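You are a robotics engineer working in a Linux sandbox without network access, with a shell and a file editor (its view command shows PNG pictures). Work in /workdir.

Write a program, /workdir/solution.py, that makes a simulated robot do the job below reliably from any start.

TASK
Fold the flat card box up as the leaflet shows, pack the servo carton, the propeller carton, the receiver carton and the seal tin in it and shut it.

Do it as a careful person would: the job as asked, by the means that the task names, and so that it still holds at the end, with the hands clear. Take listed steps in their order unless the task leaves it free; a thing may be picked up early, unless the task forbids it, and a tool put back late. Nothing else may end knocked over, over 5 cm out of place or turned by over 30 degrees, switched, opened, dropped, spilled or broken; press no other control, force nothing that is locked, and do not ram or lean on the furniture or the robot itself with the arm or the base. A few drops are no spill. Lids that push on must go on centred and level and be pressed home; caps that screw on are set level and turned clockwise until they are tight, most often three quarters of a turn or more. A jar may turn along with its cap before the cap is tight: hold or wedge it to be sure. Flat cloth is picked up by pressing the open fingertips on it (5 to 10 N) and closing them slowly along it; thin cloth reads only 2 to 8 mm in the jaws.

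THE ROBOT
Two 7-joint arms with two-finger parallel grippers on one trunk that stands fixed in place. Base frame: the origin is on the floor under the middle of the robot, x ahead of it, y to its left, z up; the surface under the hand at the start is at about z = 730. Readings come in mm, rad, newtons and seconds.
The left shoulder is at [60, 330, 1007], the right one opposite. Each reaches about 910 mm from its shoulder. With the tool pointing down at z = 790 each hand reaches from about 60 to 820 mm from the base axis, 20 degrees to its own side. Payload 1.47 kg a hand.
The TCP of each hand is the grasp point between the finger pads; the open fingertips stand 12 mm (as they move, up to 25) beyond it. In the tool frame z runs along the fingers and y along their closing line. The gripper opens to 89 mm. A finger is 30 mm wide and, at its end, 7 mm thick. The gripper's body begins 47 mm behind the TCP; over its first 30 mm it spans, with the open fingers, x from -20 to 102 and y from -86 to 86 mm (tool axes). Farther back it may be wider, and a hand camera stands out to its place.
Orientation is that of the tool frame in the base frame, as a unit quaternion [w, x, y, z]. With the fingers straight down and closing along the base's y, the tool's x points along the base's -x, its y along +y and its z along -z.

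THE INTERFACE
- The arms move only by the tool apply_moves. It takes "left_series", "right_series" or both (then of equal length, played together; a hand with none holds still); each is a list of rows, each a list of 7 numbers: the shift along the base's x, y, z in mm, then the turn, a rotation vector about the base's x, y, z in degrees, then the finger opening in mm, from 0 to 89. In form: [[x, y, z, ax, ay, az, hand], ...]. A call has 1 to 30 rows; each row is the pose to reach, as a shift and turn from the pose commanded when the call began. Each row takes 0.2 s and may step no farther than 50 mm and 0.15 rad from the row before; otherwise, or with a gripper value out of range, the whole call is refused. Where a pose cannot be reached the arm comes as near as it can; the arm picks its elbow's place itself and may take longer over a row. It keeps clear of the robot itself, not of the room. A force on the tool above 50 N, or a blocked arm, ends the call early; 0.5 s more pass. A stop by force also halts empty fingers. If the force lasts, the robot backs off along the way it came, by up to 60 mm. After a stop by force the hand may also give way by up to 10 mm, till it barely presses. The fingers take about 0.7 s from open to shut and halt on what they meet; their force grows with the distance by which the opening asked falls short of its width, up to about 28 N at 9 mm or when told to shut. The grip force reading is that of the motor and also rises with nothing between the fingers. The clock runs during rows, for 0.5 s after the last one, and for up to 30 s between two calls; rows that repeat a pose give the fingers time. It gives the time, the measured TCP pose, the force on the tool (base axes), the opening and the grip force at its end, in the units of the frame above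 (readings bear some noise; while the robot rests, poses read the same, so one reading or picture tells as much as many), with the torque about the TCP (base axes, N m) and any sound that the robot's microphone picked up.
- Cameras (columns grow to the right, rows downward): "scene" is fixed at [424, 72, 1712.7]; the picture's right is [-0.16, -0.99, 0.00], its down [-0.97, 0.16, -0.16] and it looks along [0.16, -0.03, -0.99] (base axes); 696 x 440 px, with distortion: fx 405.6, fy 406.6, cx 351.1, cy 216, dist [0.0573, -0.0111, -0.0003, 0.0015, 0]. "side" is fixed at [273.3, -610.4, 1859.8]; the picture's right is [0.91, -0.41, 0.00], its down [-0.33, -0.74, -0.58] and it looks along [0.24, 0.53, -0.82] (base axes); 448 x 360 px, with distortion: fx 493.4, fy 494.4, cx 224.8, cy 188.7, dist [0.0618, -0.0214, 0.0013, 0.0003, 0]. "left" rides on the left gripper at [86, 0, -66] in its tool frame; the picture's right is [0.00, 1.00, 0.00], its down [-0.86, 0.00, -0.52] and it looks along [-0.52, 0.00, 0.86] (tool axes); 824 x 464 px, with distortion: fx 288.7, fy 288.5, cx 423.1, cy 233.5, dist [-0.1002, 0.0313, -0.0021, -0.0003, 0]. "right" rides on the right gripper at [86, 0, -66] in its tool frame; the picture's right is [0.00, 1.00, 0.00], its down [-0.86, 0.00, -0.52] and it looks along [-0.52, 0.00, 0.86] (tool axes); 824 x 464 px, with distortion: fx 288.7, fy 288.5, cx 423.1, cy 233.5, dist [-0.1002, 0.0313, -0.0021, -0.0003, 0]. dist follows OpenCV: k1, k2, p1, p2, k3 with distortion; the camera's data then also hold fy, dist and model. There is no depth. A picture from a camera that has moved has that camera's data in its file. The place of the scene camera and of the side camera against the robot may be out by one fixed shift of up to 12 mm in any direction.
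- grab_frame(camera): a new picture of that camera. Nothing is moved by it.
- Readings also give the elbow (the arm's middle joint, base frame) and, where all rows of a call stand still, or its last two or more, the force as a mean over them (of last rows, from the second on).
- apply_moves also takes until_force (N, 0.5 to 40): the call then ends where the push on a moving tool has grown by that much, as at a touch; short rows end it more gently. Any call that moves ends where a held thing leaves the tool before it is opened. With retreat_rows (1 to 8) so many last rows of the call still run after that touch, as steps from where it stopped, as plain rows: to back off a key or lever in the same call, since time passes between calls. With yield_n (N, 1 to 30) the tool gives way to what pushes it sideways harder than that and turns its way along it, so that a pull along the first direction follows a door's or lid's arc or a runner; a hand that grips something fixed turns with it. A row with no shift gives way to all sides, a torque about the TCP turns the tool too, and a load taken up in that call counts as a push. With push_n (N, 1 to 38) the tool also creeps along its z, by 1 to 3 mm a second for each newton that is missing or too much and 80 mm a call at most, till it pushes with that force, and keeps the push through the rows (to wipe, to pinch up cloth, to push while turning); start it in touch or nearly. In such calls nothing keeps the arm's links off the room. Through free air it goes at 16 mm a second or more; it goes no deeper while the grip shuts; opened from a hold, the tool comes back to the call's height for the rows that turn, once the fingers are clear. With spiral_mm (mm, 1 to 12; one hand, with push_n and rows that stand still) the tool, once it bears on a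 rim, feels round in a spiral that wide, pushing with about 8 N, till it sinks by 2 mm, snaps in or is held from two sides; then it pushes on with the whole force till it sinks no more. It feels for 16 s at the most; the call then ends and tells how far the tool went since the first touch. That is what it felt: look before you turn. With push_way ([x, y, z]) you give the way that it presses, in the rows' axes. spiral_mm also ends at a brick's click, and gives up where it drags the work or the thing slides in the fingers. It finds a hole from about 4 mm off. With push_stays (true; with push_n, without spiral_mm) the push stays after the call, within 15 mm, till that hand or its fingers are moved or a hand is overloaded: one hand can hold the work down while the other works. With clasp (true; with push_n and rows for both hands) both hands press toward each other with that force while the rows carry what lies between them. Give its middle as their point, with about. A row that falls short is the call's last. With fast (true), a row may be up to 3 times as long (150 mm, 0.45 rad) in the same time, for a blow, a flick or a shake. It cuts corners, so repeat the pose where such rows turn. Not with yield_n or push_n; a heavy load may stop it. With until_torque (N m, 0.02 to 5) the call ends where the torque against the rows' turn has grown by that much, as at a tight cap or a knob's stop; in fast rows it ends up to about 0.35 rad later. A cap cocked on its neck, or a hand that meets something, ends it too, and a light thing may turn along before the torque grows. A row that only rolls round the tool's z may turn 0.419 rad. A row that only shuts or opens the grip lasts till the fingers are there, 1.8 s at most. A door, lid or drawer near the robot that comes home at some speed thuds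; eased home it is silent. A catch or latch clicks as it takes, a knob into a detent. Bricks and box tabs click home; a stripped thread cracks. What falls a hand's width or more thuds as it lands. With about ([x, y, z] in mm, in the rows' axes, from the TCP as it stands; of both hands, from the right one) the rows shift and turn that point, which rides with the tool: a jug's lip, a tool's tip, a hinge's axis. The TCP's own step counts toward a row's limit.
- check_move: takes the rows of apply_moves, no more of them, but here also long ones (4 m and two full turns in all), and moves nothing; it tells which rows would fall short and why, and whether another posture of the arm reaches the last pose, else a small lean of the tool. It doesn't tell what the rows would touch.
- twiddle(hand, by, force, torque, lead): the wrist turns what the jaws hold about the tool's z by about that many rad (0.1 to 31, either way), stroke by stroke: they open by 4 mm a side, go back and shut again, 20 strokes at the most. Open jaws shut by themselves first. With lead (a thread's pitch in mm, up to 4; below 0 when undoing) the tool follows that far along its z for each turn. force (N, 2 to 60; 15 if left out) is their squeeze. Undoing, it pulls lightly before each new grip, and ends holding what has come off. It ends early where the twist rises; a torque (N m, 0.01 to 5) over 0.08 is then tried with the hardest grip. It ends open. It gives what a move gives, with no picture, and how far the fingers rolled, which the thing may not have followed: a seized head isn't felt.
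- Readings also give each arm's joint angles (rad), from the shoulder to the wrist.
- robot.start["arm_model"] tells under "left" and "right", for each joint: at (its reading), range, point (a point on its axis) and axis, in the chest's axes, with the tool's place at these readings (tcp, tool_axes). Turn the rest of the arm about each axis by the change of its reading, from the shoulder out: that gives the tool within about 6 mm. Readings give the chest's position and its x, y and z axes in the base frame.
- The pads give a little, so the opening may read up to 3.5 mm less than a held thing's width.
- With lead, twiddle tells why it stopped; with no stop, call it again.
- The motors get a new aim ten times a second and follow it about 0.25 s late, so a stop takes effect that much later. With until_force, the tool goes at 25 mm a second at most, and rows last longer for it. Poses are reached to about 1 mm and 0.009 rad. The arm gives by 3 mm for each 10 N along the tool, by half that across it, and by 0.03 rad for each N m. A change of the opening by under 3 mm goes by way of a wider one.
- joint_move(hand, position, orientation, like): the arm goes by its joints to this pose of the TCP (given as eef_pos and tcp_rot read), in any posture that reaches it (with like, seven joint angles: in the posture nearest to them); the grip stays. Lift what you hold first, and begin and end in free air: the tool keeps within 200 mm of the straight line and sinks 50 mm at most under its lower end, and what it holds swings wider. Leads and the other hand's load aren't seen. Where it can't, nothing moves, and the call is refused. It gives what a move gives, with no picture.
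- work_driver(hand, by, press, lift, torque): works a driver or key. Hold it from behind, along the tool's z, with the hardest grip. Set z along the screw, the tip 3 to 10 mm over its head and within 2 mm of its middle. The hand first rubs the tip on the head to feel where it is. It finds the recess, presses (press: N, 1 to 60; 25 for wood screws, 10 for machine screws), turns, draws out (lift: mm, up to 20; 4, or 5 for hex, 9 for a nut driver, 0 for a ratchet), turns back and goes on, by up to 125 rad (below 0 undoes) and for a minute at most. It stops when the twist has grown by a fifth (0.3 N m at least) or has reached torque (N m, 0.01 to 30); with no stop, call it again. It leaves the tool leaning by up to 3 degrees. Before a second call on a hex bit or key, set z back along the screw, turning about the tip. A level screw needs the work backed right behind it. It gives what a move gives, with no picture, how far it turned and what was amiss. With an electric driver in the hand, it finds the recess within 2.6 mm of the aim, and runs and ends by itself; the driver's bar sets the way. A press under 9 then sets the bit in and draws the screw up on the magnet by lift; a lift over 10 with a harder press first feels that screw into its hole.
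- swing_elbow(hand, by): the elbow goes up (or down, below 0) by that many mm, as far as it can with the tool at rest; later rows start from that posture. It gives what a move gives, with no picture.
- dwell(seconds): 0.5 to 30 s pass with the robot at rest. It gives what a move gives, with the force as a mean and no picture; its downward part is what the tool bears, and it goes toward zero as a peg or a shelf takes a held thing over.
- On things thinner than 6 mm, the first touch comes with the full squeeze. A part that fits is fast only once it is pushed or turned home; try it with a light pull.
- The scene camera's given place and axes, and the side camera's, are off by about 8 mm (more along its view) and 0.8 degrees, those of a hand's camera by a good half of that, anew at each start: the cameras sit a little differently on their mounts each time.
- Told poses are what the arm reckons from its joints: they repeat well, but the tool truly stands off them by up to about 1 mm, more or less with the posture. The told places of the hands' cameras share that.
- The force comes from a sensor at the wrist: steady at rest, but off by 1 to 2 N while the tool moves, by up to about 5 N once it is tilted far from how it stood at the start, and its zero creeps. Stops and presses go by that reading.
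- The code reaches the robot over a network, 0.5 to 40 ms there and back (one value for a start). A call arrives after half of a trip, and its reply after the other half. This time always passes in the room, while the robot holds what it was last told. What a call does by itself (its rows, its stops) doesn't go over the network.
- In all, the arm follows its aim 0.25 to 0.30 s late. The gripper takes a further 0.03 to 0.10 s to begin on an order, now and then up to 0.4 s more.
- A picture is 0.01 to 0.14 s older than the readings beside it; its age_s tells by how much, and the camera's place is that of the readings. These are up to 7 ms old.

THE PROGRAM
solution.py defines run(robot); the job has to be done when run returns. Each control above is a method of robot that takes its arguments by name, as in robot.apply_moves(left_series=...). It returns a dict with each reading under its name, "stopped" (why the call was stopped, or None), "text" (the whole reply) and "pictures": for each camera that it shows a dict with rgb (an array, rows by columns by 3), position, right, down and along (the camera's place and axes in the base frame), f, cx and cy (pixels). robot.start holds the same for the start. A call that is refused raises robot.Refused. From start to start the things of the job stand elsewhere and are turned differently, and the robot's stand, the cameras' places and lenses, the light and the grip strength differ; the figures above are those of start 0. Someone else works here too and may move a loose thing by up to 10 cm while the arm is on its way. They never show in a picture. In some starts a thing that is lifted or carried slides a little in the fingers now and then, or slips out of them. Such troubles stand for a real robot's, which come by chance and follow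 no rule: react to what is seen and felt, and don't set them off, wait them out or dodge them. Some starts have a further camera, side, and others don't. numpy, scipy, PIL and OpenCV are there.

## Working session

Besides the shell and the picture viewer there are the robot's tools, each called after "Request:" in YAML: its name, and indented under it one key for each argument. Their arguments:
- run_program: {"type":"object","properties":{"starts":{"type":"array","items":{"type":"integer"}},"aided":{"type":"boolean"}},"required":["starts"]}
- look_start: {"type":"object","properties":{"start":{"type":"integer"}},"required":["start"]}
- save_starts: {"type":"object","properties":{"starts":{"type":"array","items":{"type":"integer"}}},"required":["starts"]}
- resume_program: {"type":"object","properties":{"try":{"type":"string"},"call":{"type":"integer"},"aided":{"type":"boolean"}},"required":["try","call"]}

Start 0 reads:
t: 0.0
left_eef_pos: [486.4, 221.4, 990.0]
left_tcp_rot: [0.001, -0.001, 1.0, 0.001]
left_contact_force: [0.0, 0.0, 0.0]
left_moment: [0.0, 0.0, 0.0]
left_gripper_width: 88.8
left_finger_force: 0.1
left_joint angles: [1.667, -0.445, -1.239, 2.079, -0.447, 1.248, -2.531]
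left_elbow: [120.2, 436.1, 1278.9]
right_eef_pos: [459.7, -252.6, 995.4]
right_tcp_rot: [0.0, 0.0, 1.0, 0.001]
right_contact_force: [0.0, 0.0, 0.0]
right_moment: [0.0, 0.0, 0.0]
right_gripper_width: 88.8
right_finger_force: 0.1
right_joint angles: [1.648, -0.77, -1.134, 2.149, -0.689, 1.422, -2.368]
right_elbow: [121.9, -513.9, 1233.0]
chest position: [-0.0, -0.1, 1007.0]
chest axes: [[1.0, 0.0004, 0.0], [-0.0004, 1.0, 0.0], [0.0, 0.0, 1.0]]
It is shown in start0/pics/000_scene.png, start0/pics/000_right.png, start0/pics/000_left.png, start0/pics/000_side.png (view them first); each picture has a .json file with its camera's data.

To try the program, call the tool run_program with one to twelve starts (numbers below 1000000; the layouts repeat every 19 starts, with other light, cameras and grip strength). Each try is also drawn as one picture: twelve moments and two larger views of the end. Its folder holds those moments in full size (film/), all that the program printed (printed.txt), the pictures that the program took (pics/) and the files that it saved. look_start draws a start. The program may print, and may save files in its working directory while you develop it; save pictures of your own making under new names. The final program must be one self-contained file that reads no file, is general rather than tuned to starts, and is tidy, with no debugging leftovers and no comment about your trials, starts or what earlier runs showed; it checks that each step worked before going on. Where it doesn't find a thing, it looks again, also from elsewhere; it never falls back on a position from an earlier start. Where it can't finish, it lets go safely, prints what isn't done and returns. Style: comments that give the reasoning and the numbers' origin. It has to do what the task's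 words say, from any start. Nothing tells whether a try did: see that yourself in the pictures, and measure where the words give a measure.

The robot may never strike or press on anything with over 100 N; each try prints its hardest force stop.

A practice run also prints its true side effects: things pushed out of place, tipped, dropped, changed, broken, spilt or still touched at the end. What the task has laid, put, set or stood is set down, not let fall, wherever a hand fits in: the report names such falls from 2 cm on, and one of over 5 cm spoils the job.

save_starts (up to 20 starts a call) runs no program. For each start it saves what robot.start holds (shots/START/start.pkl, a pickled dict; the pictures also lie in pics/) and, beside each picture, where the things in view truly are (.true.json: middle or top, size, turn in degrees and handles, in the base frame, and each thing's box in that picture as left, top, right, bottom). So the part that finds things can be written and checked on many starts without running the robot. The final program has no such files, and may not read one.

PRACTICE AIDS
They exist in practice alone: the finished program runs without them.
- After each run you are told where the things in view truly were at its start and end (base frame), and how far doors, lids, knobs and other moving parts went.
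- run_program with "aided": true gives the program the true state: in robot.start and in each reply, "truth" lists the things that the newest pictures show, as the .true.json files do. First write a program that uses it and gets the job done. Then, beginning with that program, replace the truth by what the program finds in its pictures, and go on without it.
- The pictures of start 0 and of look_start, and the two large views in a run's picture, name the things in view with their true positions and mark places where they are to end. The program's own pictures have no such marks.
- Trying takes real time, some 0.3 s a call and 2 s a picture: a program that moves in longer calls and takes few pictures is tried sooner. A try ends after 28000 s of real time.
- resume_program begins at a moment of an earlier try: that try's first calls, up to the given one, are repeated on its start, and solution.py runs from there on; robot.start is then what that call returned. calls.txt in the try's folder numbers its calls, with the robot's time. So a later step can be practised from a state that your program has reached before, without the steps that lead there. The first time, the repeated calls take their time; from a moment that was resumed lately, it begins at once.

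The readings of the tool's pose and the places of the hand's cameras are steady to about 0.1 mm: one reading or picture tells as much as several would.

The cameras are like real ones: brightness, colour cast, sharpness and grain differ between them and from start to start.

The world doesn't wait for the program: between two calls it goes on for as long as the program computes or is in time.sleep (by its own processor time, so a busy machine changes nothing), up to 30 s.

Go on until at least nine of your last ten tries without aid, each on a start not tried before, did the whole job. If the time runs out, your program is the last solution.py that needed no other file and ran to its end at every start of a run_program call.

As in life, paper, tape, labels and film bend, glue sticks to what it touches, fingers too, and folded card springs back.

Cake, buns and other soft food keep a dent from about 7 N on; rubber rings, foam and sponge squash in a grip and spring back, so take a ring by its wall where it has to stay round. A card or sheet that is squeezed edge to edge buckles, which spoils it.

```bash
cd /workdir; ls -laR . | head -60; cat start0/pics/*.json | head -100; nproc; free -g; python3 -c "import cv2, scipy, numpy; print(cv2.__version__, scipy.__version__, numpy.__version__)"; pip list 2>/dev/null
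```

```text
.:
total 16
drwxr-xr-x  4 agent agent 4096 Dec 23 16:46 .
drwxr-xr-x 22 root  root  4096 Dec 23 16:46 ..
drwxr-xr-x  2 agent agent 4096 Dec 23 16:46 pics
drwxr-xr-x  3 agent agent 4096 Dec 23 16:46 start0

./pics:
total 8
drwxr-xr-x 2 agent agent 4096 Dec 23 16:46 .
drwxr-xr-x 4 agent agent 4096 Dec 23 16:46 ..

./start0:
total 12
drwxr-xr-x 3 agent agent 4096 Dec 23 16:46 .
drwxr-xr-x 4 agent agent 4096 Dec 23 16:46 ..
drwxr-xr-x 2 agent agent 4096 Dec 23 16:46 pics

./start0/pics:
total 1684
drwxr-xr-x 2 agent agent   4096 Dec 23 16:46 .
drwxr-xr-x 3 agent agent   4096 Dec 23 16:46 ..
-rw-r--r-- 1 agent agent    274 Jan  1  1970 000_left.json
-rw-r--r-- 1 agent agent 585242 Jan  1  1970 000_left.png
-rw-r--r-- 1 agent agent    275 Jan  1  1970 000_right.json
-rw-r--r-- 1 agent agent 439205 Jan  1  1970 000_right.png
-rw-r--r-- 1 agent agent    274 Jan  1  1970 000_scene.json
-rw-r--r-- 1 agent agent 413778 Jan  1  1970 000_scene.png
-rw-r--r-- 1 agent agent    273 Jan  1  1970 000_side.json
-rw-r--r-- 1 agent agent 250976 Jan  1  1970 000_side.png
{"position": [399.1, 221.1, 1056.0], "right": [-0.0001, 1.0, 0.0005], "down": [0.8556, -0.0002, 0.5177], "along": [0.5177, 0.0005, -0.8556], "f": 288.7, "cx": 423.1, "cy": 233.5, "fy": 288.5, "dist": [-0.1002, 0.0313, -0.0021, -0.0003, 0], "model": "radial", "age_s": 0.067}{"position": [372.8, -252.6, 1060.7], "right": [0.0016, 1.0, 0.0005], "down": [0.8561, -0.0015, 0.5169], "along": [0.5169, -0.0004, -0.8561], "f": 288.7, "cx": 423.1, "cy": 233.5, "fy": 288.5, "dist": [-0.1002, 0.0313, -0.0021, -0.0003, 0], "model": "radial", "age_s": 0.093}{"position": [424.0, 72.0, 1712.7], "right": [-0.1614, -0.9869, 0.0], "down": [-0.9735, 0.1592, -0.164], "along": [0.1619, -0.0265, -0.9865], "f": 405.6, "cx": 351.1, "cy":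 216.0, "fy": 406.6, "dist": [0.0573, -0.0111, -0.0003, 0.0015, 0], "model": "radial", "age_s": 0.102}{"position": [273.3, -610.4, 1859.8], "right": [0.912, -0.4102, 0.0], "down": [-0.3348, -0.7443, -0.5778], "along": [0.237, 0.5269, -0.8162], "f": 493.4, "cx": 224.8, "cy": 188.7, "fy": 494.4, "dist": [0.0618, -0.0214, 0.0013, 0.0003, 0], "model": "radial", "age_s": 0.078}2
               total        used        free      shared  buff/cache   available
Mem:               3           0           3           0           0           3
Swap:              0           0           0
4.12.0 1.16.1 2.3.5
```

View /workdir/start0/pics/000_scene.png

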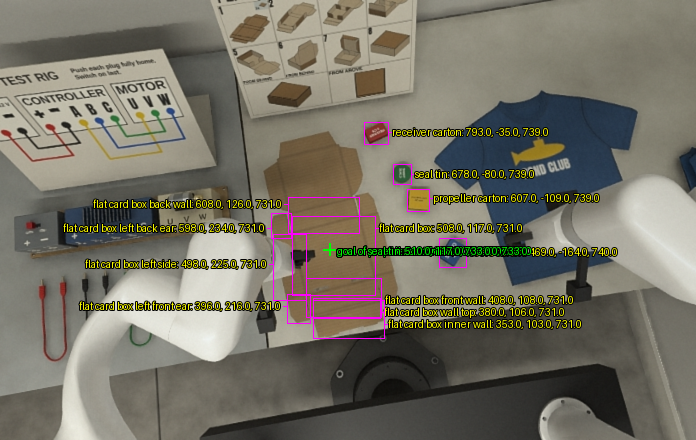

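View /workdir/start0/pics/000_right.png

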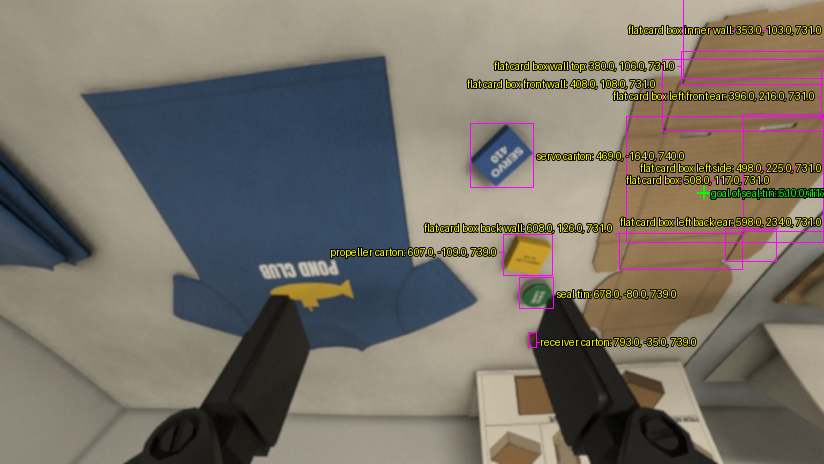

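View /workdir/start0/pics/000_left.png

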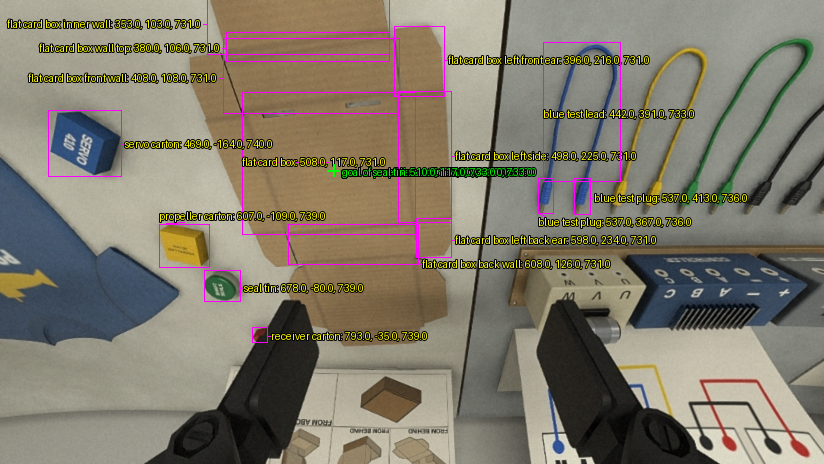

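View /workdir/start0/pics/000_side.png

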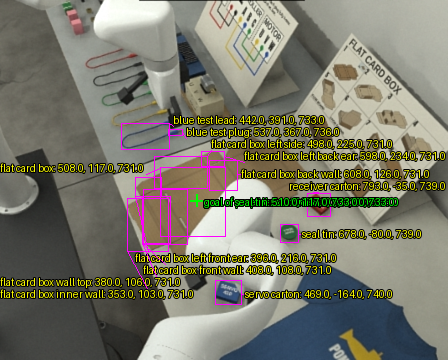

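Request:
save_starts:
  starts: [0,1,2,3,4,5,6,7,8,9,10,11,12,13,14,15,16,17,18]

```text
shots/0: start.pkl, pics/000_scene.true.json, pics/000_right.true.json, pics/000_left.true.json, pics/000_side.true.json
shots/1: start.pkl, pics/000_scene.true.json, pics/000_right.true.json, pics/000_left.true.json, pics/000_side.true.json
shots/2: start.pkl, pics/000_scene.true.json, pics/000_right.true.json, pics/000_left.true.json, pics/000_side.true.json
shots/3: start.pkl, pics/000_scene.true.json, pics/000_right.true.json, pics/000_left.true.json, pics/000_side.true.json
shots/4: start.pkl, pics/000_scene.true.json, pics/000_right.true.json, pics/000_left.true.json, pics/000_side.true.json
shots/5: start.pkl, pics/000_scene.true.json, pics/000_right.true.json, pics/000_left.true.json, pics/000_side.true.json
shots/6: start.pkl, pics/000_scene.true.json, pics/000_right.true.json, pics/000_left.true.json, pics/000_side.true.json
shots/7: start.pkl, pics/000_scene.true.json, pics/000_right.true.json, pics/000_left.true.json, pics/000_side.true.json
shots/8: start.pkl, pics/000_scene.true.json, pics/000_right.true.json, pics/000_left.true.json, pics/000_side.true.json
shots/9: start.pkl, pics/000_scene.true.json, pics/000_right.true.json, pics/000_left.true.json, pics/000_side.true.json
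shots/10: start.pkl, pics/000_scene.true.json, pics/000_right.true.json, pics/000_left.true.json, pics/000_side.true.json
shots/11: start.pkl, pics/000_scene.true.json, pics/000_right.true.json, pics/000_left.true.json, pics/000_side.true.json
shots/12: start.pkl, pics/000_scene.true.json, pics/000_right.true.json, pics/000_left.true.json, pics/000_side.true.json
shots/13: start.pkl, pics/000_scene.true.json, pics/000_right.true.json, pics/000_left.true.json, pics/000_side.true.json
shots/14: start.pkl, pics/000_scene.true.json, pics/000_right.true.json, pics/000_left.true.json, pics/000_side.true.json
shots/15: start.pkl, pics/000_scene.true.json, pics/000_right.true.json, pics/000_left.true.json, pics/000_side.true.json
shots/16: start.pkl, pics/000_scene.true.json, pics/000_right.true.json, pics/000_left.true.json, pics/000_side.true.json
shots/17: start.pkl, pics/000_scene.true.json, pics/000_right.true.json, pics/000_left.true.json, pics/000_side.true.json
shots/18: start.pkl, pics/000_scene.true.json, pics/000_right.true.json, pics/000_left.true.json, pics/000_side.true.json
```

```bash
cd /workdir; ls shots/0 shots/0/pics; python3 -c "
import json,pickle
for c in ['scene','right','left','side']:
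    d=json.load(open(f'shots/0/pics/000_{c}.true.json'))
    print(c, type(d))
    if c=='scene':
        print(json.dumps(d)[:6000])
s=pickle.load(open('shots/0/start.pkl','rb'))
for k,v in s.items():
    if k=='pictures':
        for c,p in v.items(): print(c,{a:(b if a!='rgb' else b.shape) for a,b in p.items()})
    else: print(k,v)
"
```

```text
shots/0:
pics
start.pkl

shots/0/pics:
000_left.json
000_left.png
000_left.true.json
000_right.json
000_right.png
000_right.true.json
000_scene.json
000_scene.png
000_scene.true.json
000_side.json
000_side.png
000_side.true.json
scene <class 'dict'>
{"time_s": 0.0, "things": [{"name": "flat card box", "centre": [508.0, 117.0, 731.0], "size": [168.0, 153.0, 3.0], "yaw": -85.0, "tilt": 0, "foot_top_z": [730.0, 733.0], "box": [292, 216, 375, 295]}, {"name": "servo carton", "centre": [469.0, -164.0, 740.0], "size": [54.0, 40.0, 20.0], "yaw": -42.0, "tilt": 0, "foot_top_z": [730.0, 750.0], "box": [439, 238, 466, 267]}, {"name": "flat card box inside", "top": [510.0, 117.0, 733.0], "size": [141.0, 116.0], "yaw": -85.0}, {"name": "propeller carton", "centre": [607.0, -109.0, 739.0], "size": [48.0, 48.0, 19.0], "yaw": -103.0, "tilt": 0, "foot_top_z": [730.0, 749.0], "box": [407, 189, 429, 211]}, {"name": "receiver carton", "centre": [793.0, -35.0, 739.0], "size": [52.0, 34.0, 18.0], "yaw": 106.0, "tilt": 0, "foot_top_z": [730.0, 748.0], "box": [364, 122, 388, 144]}, {"name": "seal tin", "centre": [678.0, -80.0, 739.0], "size": [45.0, 45.0, 19.0], "yaw": 170.0, "tilt": 0, "foot_top_z": [730.0, 749.0], "box": [393, 164, 411, 184]}, {"name": "flat card box left side", "centre": [498.0, 225.0, 731.0], "moves": "turns", "axis": [1.0, 0.09, 0.0], "pivot": [500.0, 201.0, 731.0], "now": 0.0, "shut_open": [90.0, 0.0], "box": [273, 234, 306,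 300]}, {"name": "flat card box left front ear", "centre": [396.0, 216.0, 731.0], "handles": [[374.0, 204.0, 731.0]], "moves": "turns", "axis": [-0.09, 1.0, 0.0], "pivot": [425.0, 219.0, 731.0], "now": -0.0, "shut_open": [90.0, 0.0], "box": [287, 294, 310, 323]}, {"name": "flat card box left back ear", "centre": [598.0, 234.0, 731.0], "handles": [[619.0, 226.0, 731.0]], "moves": "turns", "axis": [0.09, -1.0, 0.0], "pivot": [571.0, 232.0, 731.0], "now": 0.0, "shut_open": [90.0, 0.0], "box": [271, 213, 291, 238]}, {"name": "flat card box front wall", "centre": [408.0, 108.0, 731.0], "moves": "turns", "axis": [-0.09, 1.0, 0.0], "pivot": [432.0, 110.0, 731.0], "now": -0.0, "shut_open": [90.0, 0.0], "box": [306, 278, 381, 317]}, {"name": "blue test plug", "centre": [537.0, 367.0, 736.0], "size": [11.0, 11.0, 45.0], "yaw": 90.0, "tilt": 90, "foot_top_z": [730.0, 741.0]}, {"name": "flat card box back wall", "centre": [608.0, 126.0, 731.0], "moves": "turns", "axis": [0.09, -1.0, 0.0], "pivot": [584.0, 124.0, 731.0], "now": -0.0, "shut_open": [90.0, 0.0], "box": [288, 197, 359, 233]}, {"name": "flat card box wall top", "centre": [380.0, 106.0, 731.0], "moves": "turns", "axis": [-0.09, 1.0, 0.0], "pivot": [384.0, 106.0, 731.0], "now": -0.0, "shut_open": [90.0, 0.0], "box": [313, 298, 380, 318]}, {"name": "blue test lead", "centre": [442.0, 391.0, 733.0], "corners": [[387.0, 407.0, 732.0], [383.0, 376.0, 732.0], [516.0, 367.0, 736.0], [516.0, 413.0, 736.0]], "top_z": 736.0}, {"name": "flat card box inner wall", "centre": [353.0, 103.0, 731.0], "handles": [[338.0, 102.0, 731.0]], "moves": "turns", "axis": [-0.09, 1.0, 0.0], "pivot": [377.0, 105.0, 731.0], "now": 0.0, "shut_open": [90.0, 0.0], "box": [313, 300, 384, 338]}, {"name": "blue test plug", "centre": [537.0, 413.0, 736.0], "size":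 [11.0, 11.0, 45.0], "yaw": 90.0, "tilt": 90, "foot_top_z": [730.0, 741.0]}]}
right <class 'dict'>
left <class 'dict'>
side <class 'dict'>
stopped None
text t: 0.0
left_eef_pos: [486.4, 221.4, 990.0]
left_tcp_rot: [0.001, -0.001, 1.0, 0.001]
left_contact_force: [0.0, 0.0, 0.0]
left_moment: [0.0, 0.0, 0.0]
left_gripper_width: 88.8
left_finger_force: 0.1
left_joint angles: [1.667, -0.445, -1.239, 2.079, -0.447, 1.248, -2.531]
left_elbow: [120.2, 436.1, 1278.9]
right_eef_pos: [459.7, -252.6, 995.4]
right_tcp_rot: [0.0, 0.0, 1.0, 0.001]
right_contact_force: [0.0, 0.0, 0.0]
right_moment: [0.0, 0.0, 0.0]
right_gripper_width: 88.8
right_finger_force: 0.1
right_joint angles: [1.648, -0.77, -1.134, 2.149, -0.689, 1.422, -2.368]
right_elbow: [121.9, -513.9, 1233.0]
chest position: [-0.0, -0.1, 1007.0]
chest axes: [[1.0, 0.0004, 0.0], [-0.0004, 1.0, 0.0], [0.0, 0.0, 1.0]]
t 0.0
left_eef_pos [486.4, 221.4, 990.0]
left_tcp_rot [0.001, -0.001, 1.0, 0.001]
left_contact_force [0.0, 0.0, 0.0]
left_moment [0.0, 0.0, 0.0]
left_gripper_width 88.8
left_finger_force 0.1
left_joint angles [1.667, -0.445, -1.239, 2.079, -0.447, 1.248, -2.531]
left_elbow [120.2, 436.1, 1278.9]
right_eef_pos [459.7, -252.6, 995.4]
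right_tcp_rot [0.0, 0.0, 1.0, 0.001]
right_contact_force [0.0, 0.0, 0.0]
right_moment [0.0, 0.0, 0.0]
right_gripper_width 88.8
right_finger_force 0.1
right_joint angles [1.648, -0.77, -1.134, 2.149, -0.689, 1.422, -2.368]
right_elbow [121.9, -513.9, 1233.0]
chest position [-0.0, -0.1, 1007.0]
chest axes [[1.0, 0.0004, 0.0], [-0.0004, 1.0, 0.0], [0.0, 0.0, 1.0]]
scene {'position': array([ 424. ,   72. , 1712.7]), 'right': array([-0.1614, -0.9869,  0.    ]), 'down': array([-0.9735,  0.1592, -0.164 ]), 'along': array([ 0.1619, -0.0265, -0.9865]), 'f': 405.6, 'cx': 351.1, 'cy': 216.0, 'fy': 406.6, 'dist': array([ 0.0573, -0.0111, -0.0003,  0.0015,  0.    ]), 'model': 'radial', 'age_s': 0.102, 'rgb': (440, 696, 3)}
right {'position': array([ 372.8, -252.6, 1060.7]), 'right': array([1.6e-03, 1.0e+00, 5.0e-04]), 'down': array([ 0.8561, -0.0015,  0.5169]), 'along': array([ 5.169e-01, -4.000e-04, -8.561e-01]), 'f': 288.7, 'cx': 423.1, 'cy': 233.5, 'fy': 288.5, 'dist': array([-0.1002,  0.0313, -0.0021, -0.0003,  0.    ]), 'model': 'radial', 'age_s': 0.093, 'rgb': (464, 824, 3)}
left {'position': array([ 399.1,  221.1, 1056. ]), 'right': array([-1.e-04,  1.e+00,  5.e-04]), 'down': array([ 8.556e-01, -2.000e-04,  5.177e-01]), 'along': array([ 5.177e-01,  5.000e-04, -8.556e-01]), 'f': 288.7, 'cx': 423.1, 'cy': 233.5, 'fy': 288.5, 'dist': array([-0.1002,  0.0313, -0.0021, -0.0003,  0.    ]), 'model': 'radial', 'age_s': 0.067, 'rgb': (464, 824, 3)}
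side {'position': array([ 273.3, -610.4, 1859.8]), 'right': array([ 0.912 , -0.4102,  0.    ]), 'down': array([-0.3348, -0.7443, -0.5778]), 'along': array([ 0.237 ,  0.5269, -0.8162]), 'f': 493.4, 'cx': 224.8, 'cy': 188.7, 'fy': 494.4, 'dist': array([ 0.0618, -0.0214,  0.0013,  0.0003,  0.    ]), 'model': 'radial', 'age_s': 0.078, 'rgb': (360, 448, 3)}
arm_model {'left': {'at': [1.66627, -0.44523, -1.23901, 2.07851, -0.44611, 1.24843, -2.53055], 'range': [[-3.05433, 3.05433], [-2.02458, 2.05949], [-3.05433, 3.05433], [-0.05236, 3.15905], [-3.05433, 3.05433], [-1.65806, 3.10669], [-3.05433, 3.05433]], 'point': [[60.0, 330.0, 0.0], [60.0, 330.0, 0.0], [72.0, 455.6, 264.4], [120.0, 435.5, 271.8], [423.6, 264.2, 229.9], [423.6, 264.2, 229.9], [486.1, 220.8, 132.9]], 'axis': [[0.0, 0.0, -1.0], [0.9955, -0.0953, 0.0], [-0.041, -0.4288, -0.9025], [0.4055, 0.8184, -0.4073], [-0.778, 0.5429, 0.3162], [0.5728, 0.8197, 0.0023], [-0.0018, -0.0015, 1.0]], 'slides': [False, False, False, False, False, False, False], 'tcp': [486.4, 221.1, -16.9], 'tool_axes': [[-1.0, -0.001, -0.0018], [-0.001, 1.0, 0.0015], [0.0018, 0.0015, -1.0]]}, 'right': {'at': [1.64777, -0.76882, -1.13377, 2.14885, -0.68993, 1.42262, -2.36754], 'range': [[-3.05433, 3.05433], [-2.02458, 2.05949], [-3.05433, 3.05433], [-0.05236, 3.15905], [-3.05433, 3.05433], [-1.65806, 3.10669], [-3.05433, 3.05433]], 'point': [[60.0, -330.0, 0.0], [60.0, -330.0, 0.0], [75.7, -533.1, 210.6], [121.8, -513.6, 226.0], [405.0, -306.0, 235.0], [405.0, -306.0, 235.0], [459.4, -252.8, 138.1]], 'axis': [[0.0, 0.0, 1.0], [-0.997, -0.0768, 0.0], [0.0534, -0.6933, 0.7187], [-0.472, 0.6167, 0.63], [0.7078, 0.6912, -0.1463], [-0.6986, 0.7155, 0.0004], [0.0007, 0.0013, -1.0]], 'slides': [False, False, False, False, False, False, False], 'tcp': [459.5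, -252.6, -11.6], 'tool_axes': [[-1.0, 0.0006, -0.0007], [0.0006, 1.0, 0.0013], [0.0007, 0.0013, -1.0]]}}
```

```bash
cd /workdir; python3 -c "
import json,pickle
for s in range(19):
    T={}
    for c in ['scene','right','left','side']:
        try: d=json.load(open(f'shots/{s}/pics/000_{c}.true.json'))
        except: continue
        for t in d['things']: T[t['name']]=t
    print(s, [ (t['centre'],t['size'],t['yaw']) for n,t in T.items() if n=='flat card box'], [ (t['top'],t['size']) for n,t in T.items() if n=='flat card box inside'])
    for n in ['servo carton','propeller carton','receiver carton','seal tin']:
        t=T.get(n)
        print('    ',n, t and (t['centre'],t['size'],t['yaw']))
    print('   ', [n for n in T if 'card box' in n])
"
python3 -c "
from PIL import Image
ims=[Image.open(f'/workdir/shots/{s}/pics/000_scene.png') for s in range(19)]
print([i.size for i in ims])
for k in range(0,19,6):
    W=Image.new('RGB',(696*2,440*3))
    for j,i in enumerate(ims[k:k+6]): W.paste(i,((j%2)*696,(j//2)*440))
    W.save(f'/workdir/pics/sc{k}.png')
"
```

```text
0 [([508.0, 117.0, 731.0], [168.0, 153.0, 3.0], -85.0)] [([510.0, 117.0, 733.0], [141.0, 116.0])]
     servo carton ([469.0, -164.0, 740.0], [54.0, 40.0, 20.0], -42.0)
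     propeller carton ([607.0, -109.0, 739.0], [48.0, 48.0, 19.0], -103.0)
     receiver carton ([793.0, -35.0, 739.0], [52.0, 34.0, 18.0], 106.0)
     seal tin ([678.0, -80.0, 739.0], [45.0, 45.0, 19.0], 170.0)
    ['flat card box', 'flat card box inside', 'flat card box left side', 'flat card box left front ear', 'flat card box left back ear', 'flat card box front wall', 'flat card box back wall', 'flat card box wall top', 'flat card box inner wall']
1 [([379.0, 185.0, 731.0], [168.0, 153.0, 3.0], -65.0)] [([381.0, 186.0, 733.0], [141.0, 116.0])]
     servo carton ([433.0, -2.0, 740.0], [54.0, 40.0, 20.0], -69.0)
     propeller carton ([681.0, 26.0, 739.0], [48.0, 48.0, 19.0], -57.0)
     receiver carton ([455.0, -104.0, 739.0], [52.0, 34.0, 18.0], -79.0)
     seal tin ([568.0, -75.0, 739.0], [45.0, 45.0, 19.0], 131.0)
    ['flat card box', 'flat card box inside', 'flat card box left side', 'flat card box back wall', 'flat card box left back ear', 'flat card box right front ear', 'flat card box front wall', 'flat card box right side', 'flat card box left front ear', 'flat card box lid']
2 [([426.0, 51.0, 731.0], [168.0, 153.0, 3.0], -115.0)] [([428.0, 50.0, 733.0], [141.0, 116.0])]
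     servo carton ([343.0, -259.0, 740.0], [54.0, 40.0, 20.0], -4.0)
     propeller carton ([467.0, -161.0, 739.0], [48.0, 48.0, 19.0], 172.0)
     receiver carton ([529.0, -191.0, 739.0], [52.0, 34.0, 18.0], -86.0)
     seal tin ([675.0, -186.0, 739.0], [45.0, 45.0, 19.0], 40.0)
    ['flat card box', 'flat card box inside', 'flat card box left side', 'flat card box right back ear', 'flat card box right lid wing', 'flat card box back wall', 'flat card box left back ear', 'flat card box front wall', 'flat card box left front ear', 'flat card box wall top', 'flat card box right side', 'flat card box inner wall']
3 [([399.0, 28.0, 731.0], [168.0, 153.0, 3.0], -99.0)] [([401.0, 28.0, 733.0], [141.0, 116.0])]
     servo carton ([384.0, -225.0, 740.0], [54.0, 40.0, 20.0], 179.0)
     propeller carton ([438.0, -156.0, 739.0], [48.0, 48.0, 19.0], -107.0)
     receiver carton ([551.0, -195.0, 739.0], [52.0, 34.0, 18.0], 49.0)
     seal tin ([712.0, -149.0, 739.0], [45.0, 45.0, 19.0], -67.0)
    ['flat card box', 'flat card box inside', 'flat card box left side', 'flat card box left back ear', 'flat card box back wall', 'flat card box left front ear', 'flat card box front wall', 'flat card box left lid wing', 'flat card box wall top']
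4 [([508.0, 176.0, 731.0], [168.0, 153.0, 3.0], -105.0)] [([509.0, 175.0, 733.0], [141.0, 116.0])]
     servo carton ([407.0, -118.0, 740.0], [54.0, 40.0, 20.0], 108.0)
     propeller carton ([385.0, -25.0, 739.0], [48.0, 48.0, 19.0], -137.0)
     receiver carton ([323.0, 44.0, 739.0], [52.0, 34.0, 18.0], -178.0)
     seal tin ([614.0, -42.0, 739.0], [45.0, 45.0, 19.0], -70.0)
    ['flat card box', 'flat card box inside', 'flat card box front wall', 'flat card box wall top', 'flat card box inner wall', 'flat card box right front ear', 'flat card box left front ear', 'flat card box right side', 'flat card box left side', 'flat card box back wall', 'flat card box right back ear', 'flat card box left back ear']
5 [([424.0, 156.0, 731.0], [168.0, 153.0, 3.0], -75.0)] [([426.0, 156.0, 733.0], [141.0, 116.0])]
     servo carton ([282.0, -158.0, 740.0], [54.0, 40.0, 20.0], 179.0)
     propeller carton ([406.0, -58.0, 739.0], [48.0, 48.0, 19.0], -86.0)
     receiver carton ([595.0, 0.0, 739.0], [52.0, 34.0, 18.0], 20.0)
     seal tin ([561.0, -84.0, 739.0], [45.0, 45.0, 19.0], -161.0)
    ['flat card box', 'flat card box inside', 'flat card box left side', 'flat card box left back ear', 'flat card box left front ear', 'flat card box back wall', 'flat card box front wall', 'flat card box wall top', 'flat card box inner wall', 'flat card box right side']
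6 [([447.0, 163.0, 731.0], [168.0, 153.0, 3.0], -96.0)] [([449.0, 163.0, 733.0], [141.0, 116.0])]
     servo carton ([294.0, -159.0, 740.0], [54.0, 40.0, 20.0], 65.0)
     propeller carton ([355.0, -16.0, 739.0], [48.0, 48.0, 19.0], -174.0)
     receiver carton ([474.0, -173.0, 739.0], [52.0, 34.0, 18.0], 169.0)
     seal tin ([563.0, -130.0, 739.0], [45.0, 45.0, 19.0], 88.0)
    ['flat card box', 'flat card box inside', 'flat card box front wall', 'flat card box right side', 'flat card box left side', 'flat card box back wall', 'flat card box wall top', 'flat card box right front ear', 'flat card box inner wall', 'flat card box left front ear', 'flat card box right back ear', 'flat card box left back ear']
7 [([498.0, 75.0, 731.0], [168.0, 153.0, 3.0], -103.0)] [([500.0, 75.0, 733.0], [141.0, 116.0])]
     servo carton ([376.0, -257.0, 740.0], [54.0, 40.0, 20.0], -18.0)
     propeller carton ([422.0, -117.0, 739.0], [48.0, 48.0, 19.0], -89.0)
     receiver carton ([484.0, -111.0, 739.0], [52.0, 34.0, 18.0], -82.0)
     seal tin ([632.0, -196.0, 739.0], [45.0, 45.0, 19.0], 23.0)
    ['flat card box', 'flat card box inside', 'flat card box front wall', 'flat card box wall top', 'flat card box inner wall', 'flat card box left side', 'flat card box left front ear', 'flat card box right side', 'flat card box right front ear', 'flat card box back wall', 'flat card box left back ear']
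8 [([403.0, 139.0, 731.0], [168.0, 153.0, 3.0], -106.0)] [([405.0, 139.0, 733.0], [141.0, 116.0])]
     servo carton ([345.0, -114.0, 740.0], [54.0, 40.0, 20.0], 51.0)
     propeller carton ([428.0, -146.0, 739.0], [48.0, 48.0, 19.0], -88.0)
     receiver carton ([274.0, -25.0, 739.0], [52.0, 34.0, 18.0], -179.0)
     seal tin ([585.0, -116.0, 739.0], [45.0, 45.0, 19.0], 179.0)
    ['flat card box', 'flat card box inside', 'flat card box left lid wing', 'flat card box left back ear', 'flat card box lid', 'flat card box back wall', 'flat card box lid flap', 'flat card box left side', 'flat card box right lid wing', 'flat card box right back ear']
9 [([506.0, 58.0, 731.0], [168.0, 153.0, 3.0], -116.0)] [([507.0, 57.0, 733.0], [141.0, 116.0])]
     servo carton ([453.0, -274.0, 740.0], [54.0, 40.0, 20.0], 111.0)
     propeller carton ([515.0, -193.0, 739.0], [48.0, 48.0, 19.0], 39.0)
     receiver carton ([349.0, -206.0, 739.0], [52.0, 34.0, 18.0], -68.0)
     seal tin ([704.0, -228.0, 739.0], [45.0, 45.0, 19.0], -36.0)
    ['flat card box', 'flat card box inside', 'flat card box front wall', 'flat card box wall top', 'flat card box inner wall', 'flat card box left front ear', 'flat card box left side', 'flat card box right front ear', 'flat card box right side', 'flat card box back wall', 'flat card box left back ear']
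10 [([430.0, 57.0, 731.0], [168.0, 153.0, 3.0], -62.0)] [([431.0, 58.0, 733.0], [141.0, 116.0])]
     servo carton ([368.0, -238.0, 740.0], [54.0, 40.0, 20.0], -158.0)
     propeller carton ([278.0, -164.0, 739.0], [48.0, 48.0, 19.0], 144.0)
     receiver carton ([562.0, -173.0, 739.0], [52.0, 34.0, 18.0], -66.0)
     seal tin ([468.0, -282.0, 739.0], [45.0, 45.0, 19.0], 50.0)
    ['flat card box', 'flat card box inside', 'flat card box back wall', 'flat card box left back ear', 'flat card box lid', 'flat card box left side', 'flat card box right back ear', 'flat card box left lid wing', 'flat card box right side', 'flat card box right lid wing', 'flat card box front wall', 'flat card box lid flap']
11 [([343.0, 236.0, 731.0], [168.0, 153.0, 3.0], -90.0)] [([345.0, 236.0, 733.0], [141.0, 116.0])]
     servo carton ([265.0, 47.0, 740.0], [54.0, 40.0, 20.0], -35.0)
     propeller carton ([432.0, -2.0, 739.0], [48.0, 48.0, 19.0], 174.0)
     receiver carton ([538.0, 17.0, 739.0], [52.0, 34.0, 18.0], 46.0)
     seal tin ([624.0, 4.0, 739.0], [45.0, 45.0, 19.0], -127.0)
    ['flat card box', 'flat card box inside', 'flat card box left back ear', 'flat card box left side', 'flat card box back wall', 'flat card box left lid wing', 'flat card box lid', 'flat card box left front ear']
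12 [([389.0, 165.0, 731.0], [168.0, 153.0, 3.0], -98.0)] [([391.0, 165.0, 733.0], [141.0, 116.0])]
     servo carton ([286.0, -154.0, 740.0], [54.0, 40.0, 20.0], -1.0)
     propeller carton ([384.0, -30.0, 739.0], [48.0, 48.0, 19.0], 79.0)
     receiver carton ([414.0, -125.0, 739.0], [52.0, 34.0, 18.0], -109.0)
     seal tin ([565.0, -91.0, 739.0], [45.0, 45.0, 19.0], -49.0)
    ['flat card box', 'flat card box inside', 'flat card box left side', 'flat card box left back ear', 'flat card box left front ear', 'flat card box back wall', 'flat card box front wall', 'flat card box wall top', 'flat card box inner wall', 'flat card box right side']
13 [([354.0, 197.0, 731.0], [168.0, 153.0, 3.0], -96.0)] [([356.0, 197.0, 733.0], [141.0, 116.0])]
     servo carton ([310.0, -108.0, 740.0], [54.0, 40.0, 20.0], -161.0)
     propeller carton ([560.0, -27.0, 739.0], [48.0, 48.0, 19.0], 33.0)
     receiver carton ([434.0, -79.0, 739.0], [52.0, 34.0, 18.0], -29.0)
     seal tin ([649.0, 51.0, 739.0], [45.0, 45.0, 19.0], -96.0)
    ['flat card box', 'flat card box inside', 'flat card box back wall', 'flat card box left back ear', 'flat card box lid', 'flat card box left lid wing', 'flat card box left side', 'flat card box right back ear', 'flat card box right lid wing', 'flat card box lid flap', 'flat card box right side']
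14 [([382.0, 152.0, 731.0], [168.0, 153.0, 3.0], -98.0)] [([384.0, 152.0, 733.0], [141.0, 116.0])]
     servo carton ([316.0, -38.0, 740.0], [54.0, 40.0, 20.0], 87.0)
     propeller carton ([428.0, -104.0, 739.0], [48.0, 48.0, 19.0], -6.0)
     receiver carton ([512.0, -73.0, 739.0], [52.0, 34.0, 18.0], 86.0)
     seal tin ([714.0, -107.0, 739.0], [45.0, 45.0, 19.0], 144.0)
    ['flat card box', 'flat card box inside', 'flat card box back wall', 'flat card box left back ear', 'flat card box left side', 'flat card box right back ear', 'flat card box right side', 'flat card box lid', 'flat card box front wall', 'flat card box left lid wing', 'flat card box right lid wing']
15 [([497.0, 269.0, 731.0], [168.0, 153.0, 3.0], -107.0)] [([499.0, 269.0, 733.0], [141.0, 116.0])]
     servo carton ([311.0, 117.0, 740.0], [54.0, 40.0, 20.0], -35.0)
     propeller carton ([398.0, -25.0, 739.0], [48.0, 48.0, 19.0], 168.0)
     receiver carton ([695.0, -3.0, 739.0], [52.0, 34.0, 18.0], -119.0)
     seal tin ([490.0, 35.0, 739.0], [45.0, 45.0, 19.0], 170.0)
    ['flat card box', 'flat card box inside', 'flat card box front wall', 'flat card box wall top', 'flat card box left front ear', 'flat card box inner wall', 'flat card box left side', 'flat card box right front ear', 'flat card box right side']
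16 [([471.0, 90.0, 731.0], [168.0, 153.0, 3.0], -81.0)] [([472.0, 91.0, 733.0], [141.0, 116.0])]
     servo carton ([400.0, -110.0, 740.0], [54.0, 40.0, 20.0], 85.0)
     propeller carton ([596.0, -180.0, 739.0], [48.0, 48.0, 19.0], -98.0)
     receiver carton ([654.0, -53.0, 739.0], [52.0, 34.0, 18.0], 15.0)
     seal tin ([537.0, -94.0, 739.0], [45.0, 45.0, 19.0], 98.0)
    ['flat card box', 'flat card box inside', 'flat card box left side', 'flat card box left front ear', 'flat card box front wall', 'flat card box left back ear', 'flat card box wall top', 'flat card box inner wall', 'flat card box back wall']
17 [([565.0, 140.0, 731.0], [168.0, 153.0, 3.0], -77.0)] [([567.0, 140.0, 733.0], [141.0, 116.0])]
     servo carton ([359.0, 63.0, 740.0], [54.0, 40.0, 20.0], 94.0)
     propeller carton ([797.0, -45.0, 739.0], [48.0, 48.0, 19.0], -135.0)
     receiver carton ([432.0, -139.0, 739.0], [52.0, 34.0, 18.0], -169.0)
     seal tin ([634.0, -46.0, 739.0], [45.0, 45.0, 19.0], 33.0)
    ['flat card box', 'flat card box inside', 'flat card box left front ear', 'flat card box wall top', 'flat card box front wall', 'flat card box inner wall', 'flat card box left side', 'flat card box right front ear', 'flat card box right side', 'flat card box left back ear', 'flat card box back wall']
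18 [([362.0, 238.0, 731.0], [168.0, 153.0, 3.0], -86.0)] [([364.0, 238.0, 733.0], [141.0, 116.0])]
     servo carton ([274.0, -16.0, 740.0], [54.0, 40.0, 20.0], 115.0)
     propeller carton ([397.0, 0.0, 739.0], [48.0, 48.0, 19.0], 10.0)
     receiver carton ([648.0, 21.0, 739.0], [52.0, 34.0, 18.0], -3.0)
     seal tin ([518.0, -8.0, 739.0], [45.0, 45.0, 19.0], -132.0)
    ['flat card box', 'flat card box inside', 'flat card box left lid wing', 'flat card box left back ear', 'flat card box lid', 'flat card box back wall', 'flat card box lid flap', 'flat card box left side', 'flat card box right lid wing']
[(696, 440), (696, 440), (696, 440), (696, 440), (696, 440), (696, 440), (696, 440), (696, 440), (696, 440), (696, 440), (696, 440), (696, 440), (696, 440), (696, 440), (696, 440), (696, 440), (696, 440), (696, 440), (696, 440)]
```

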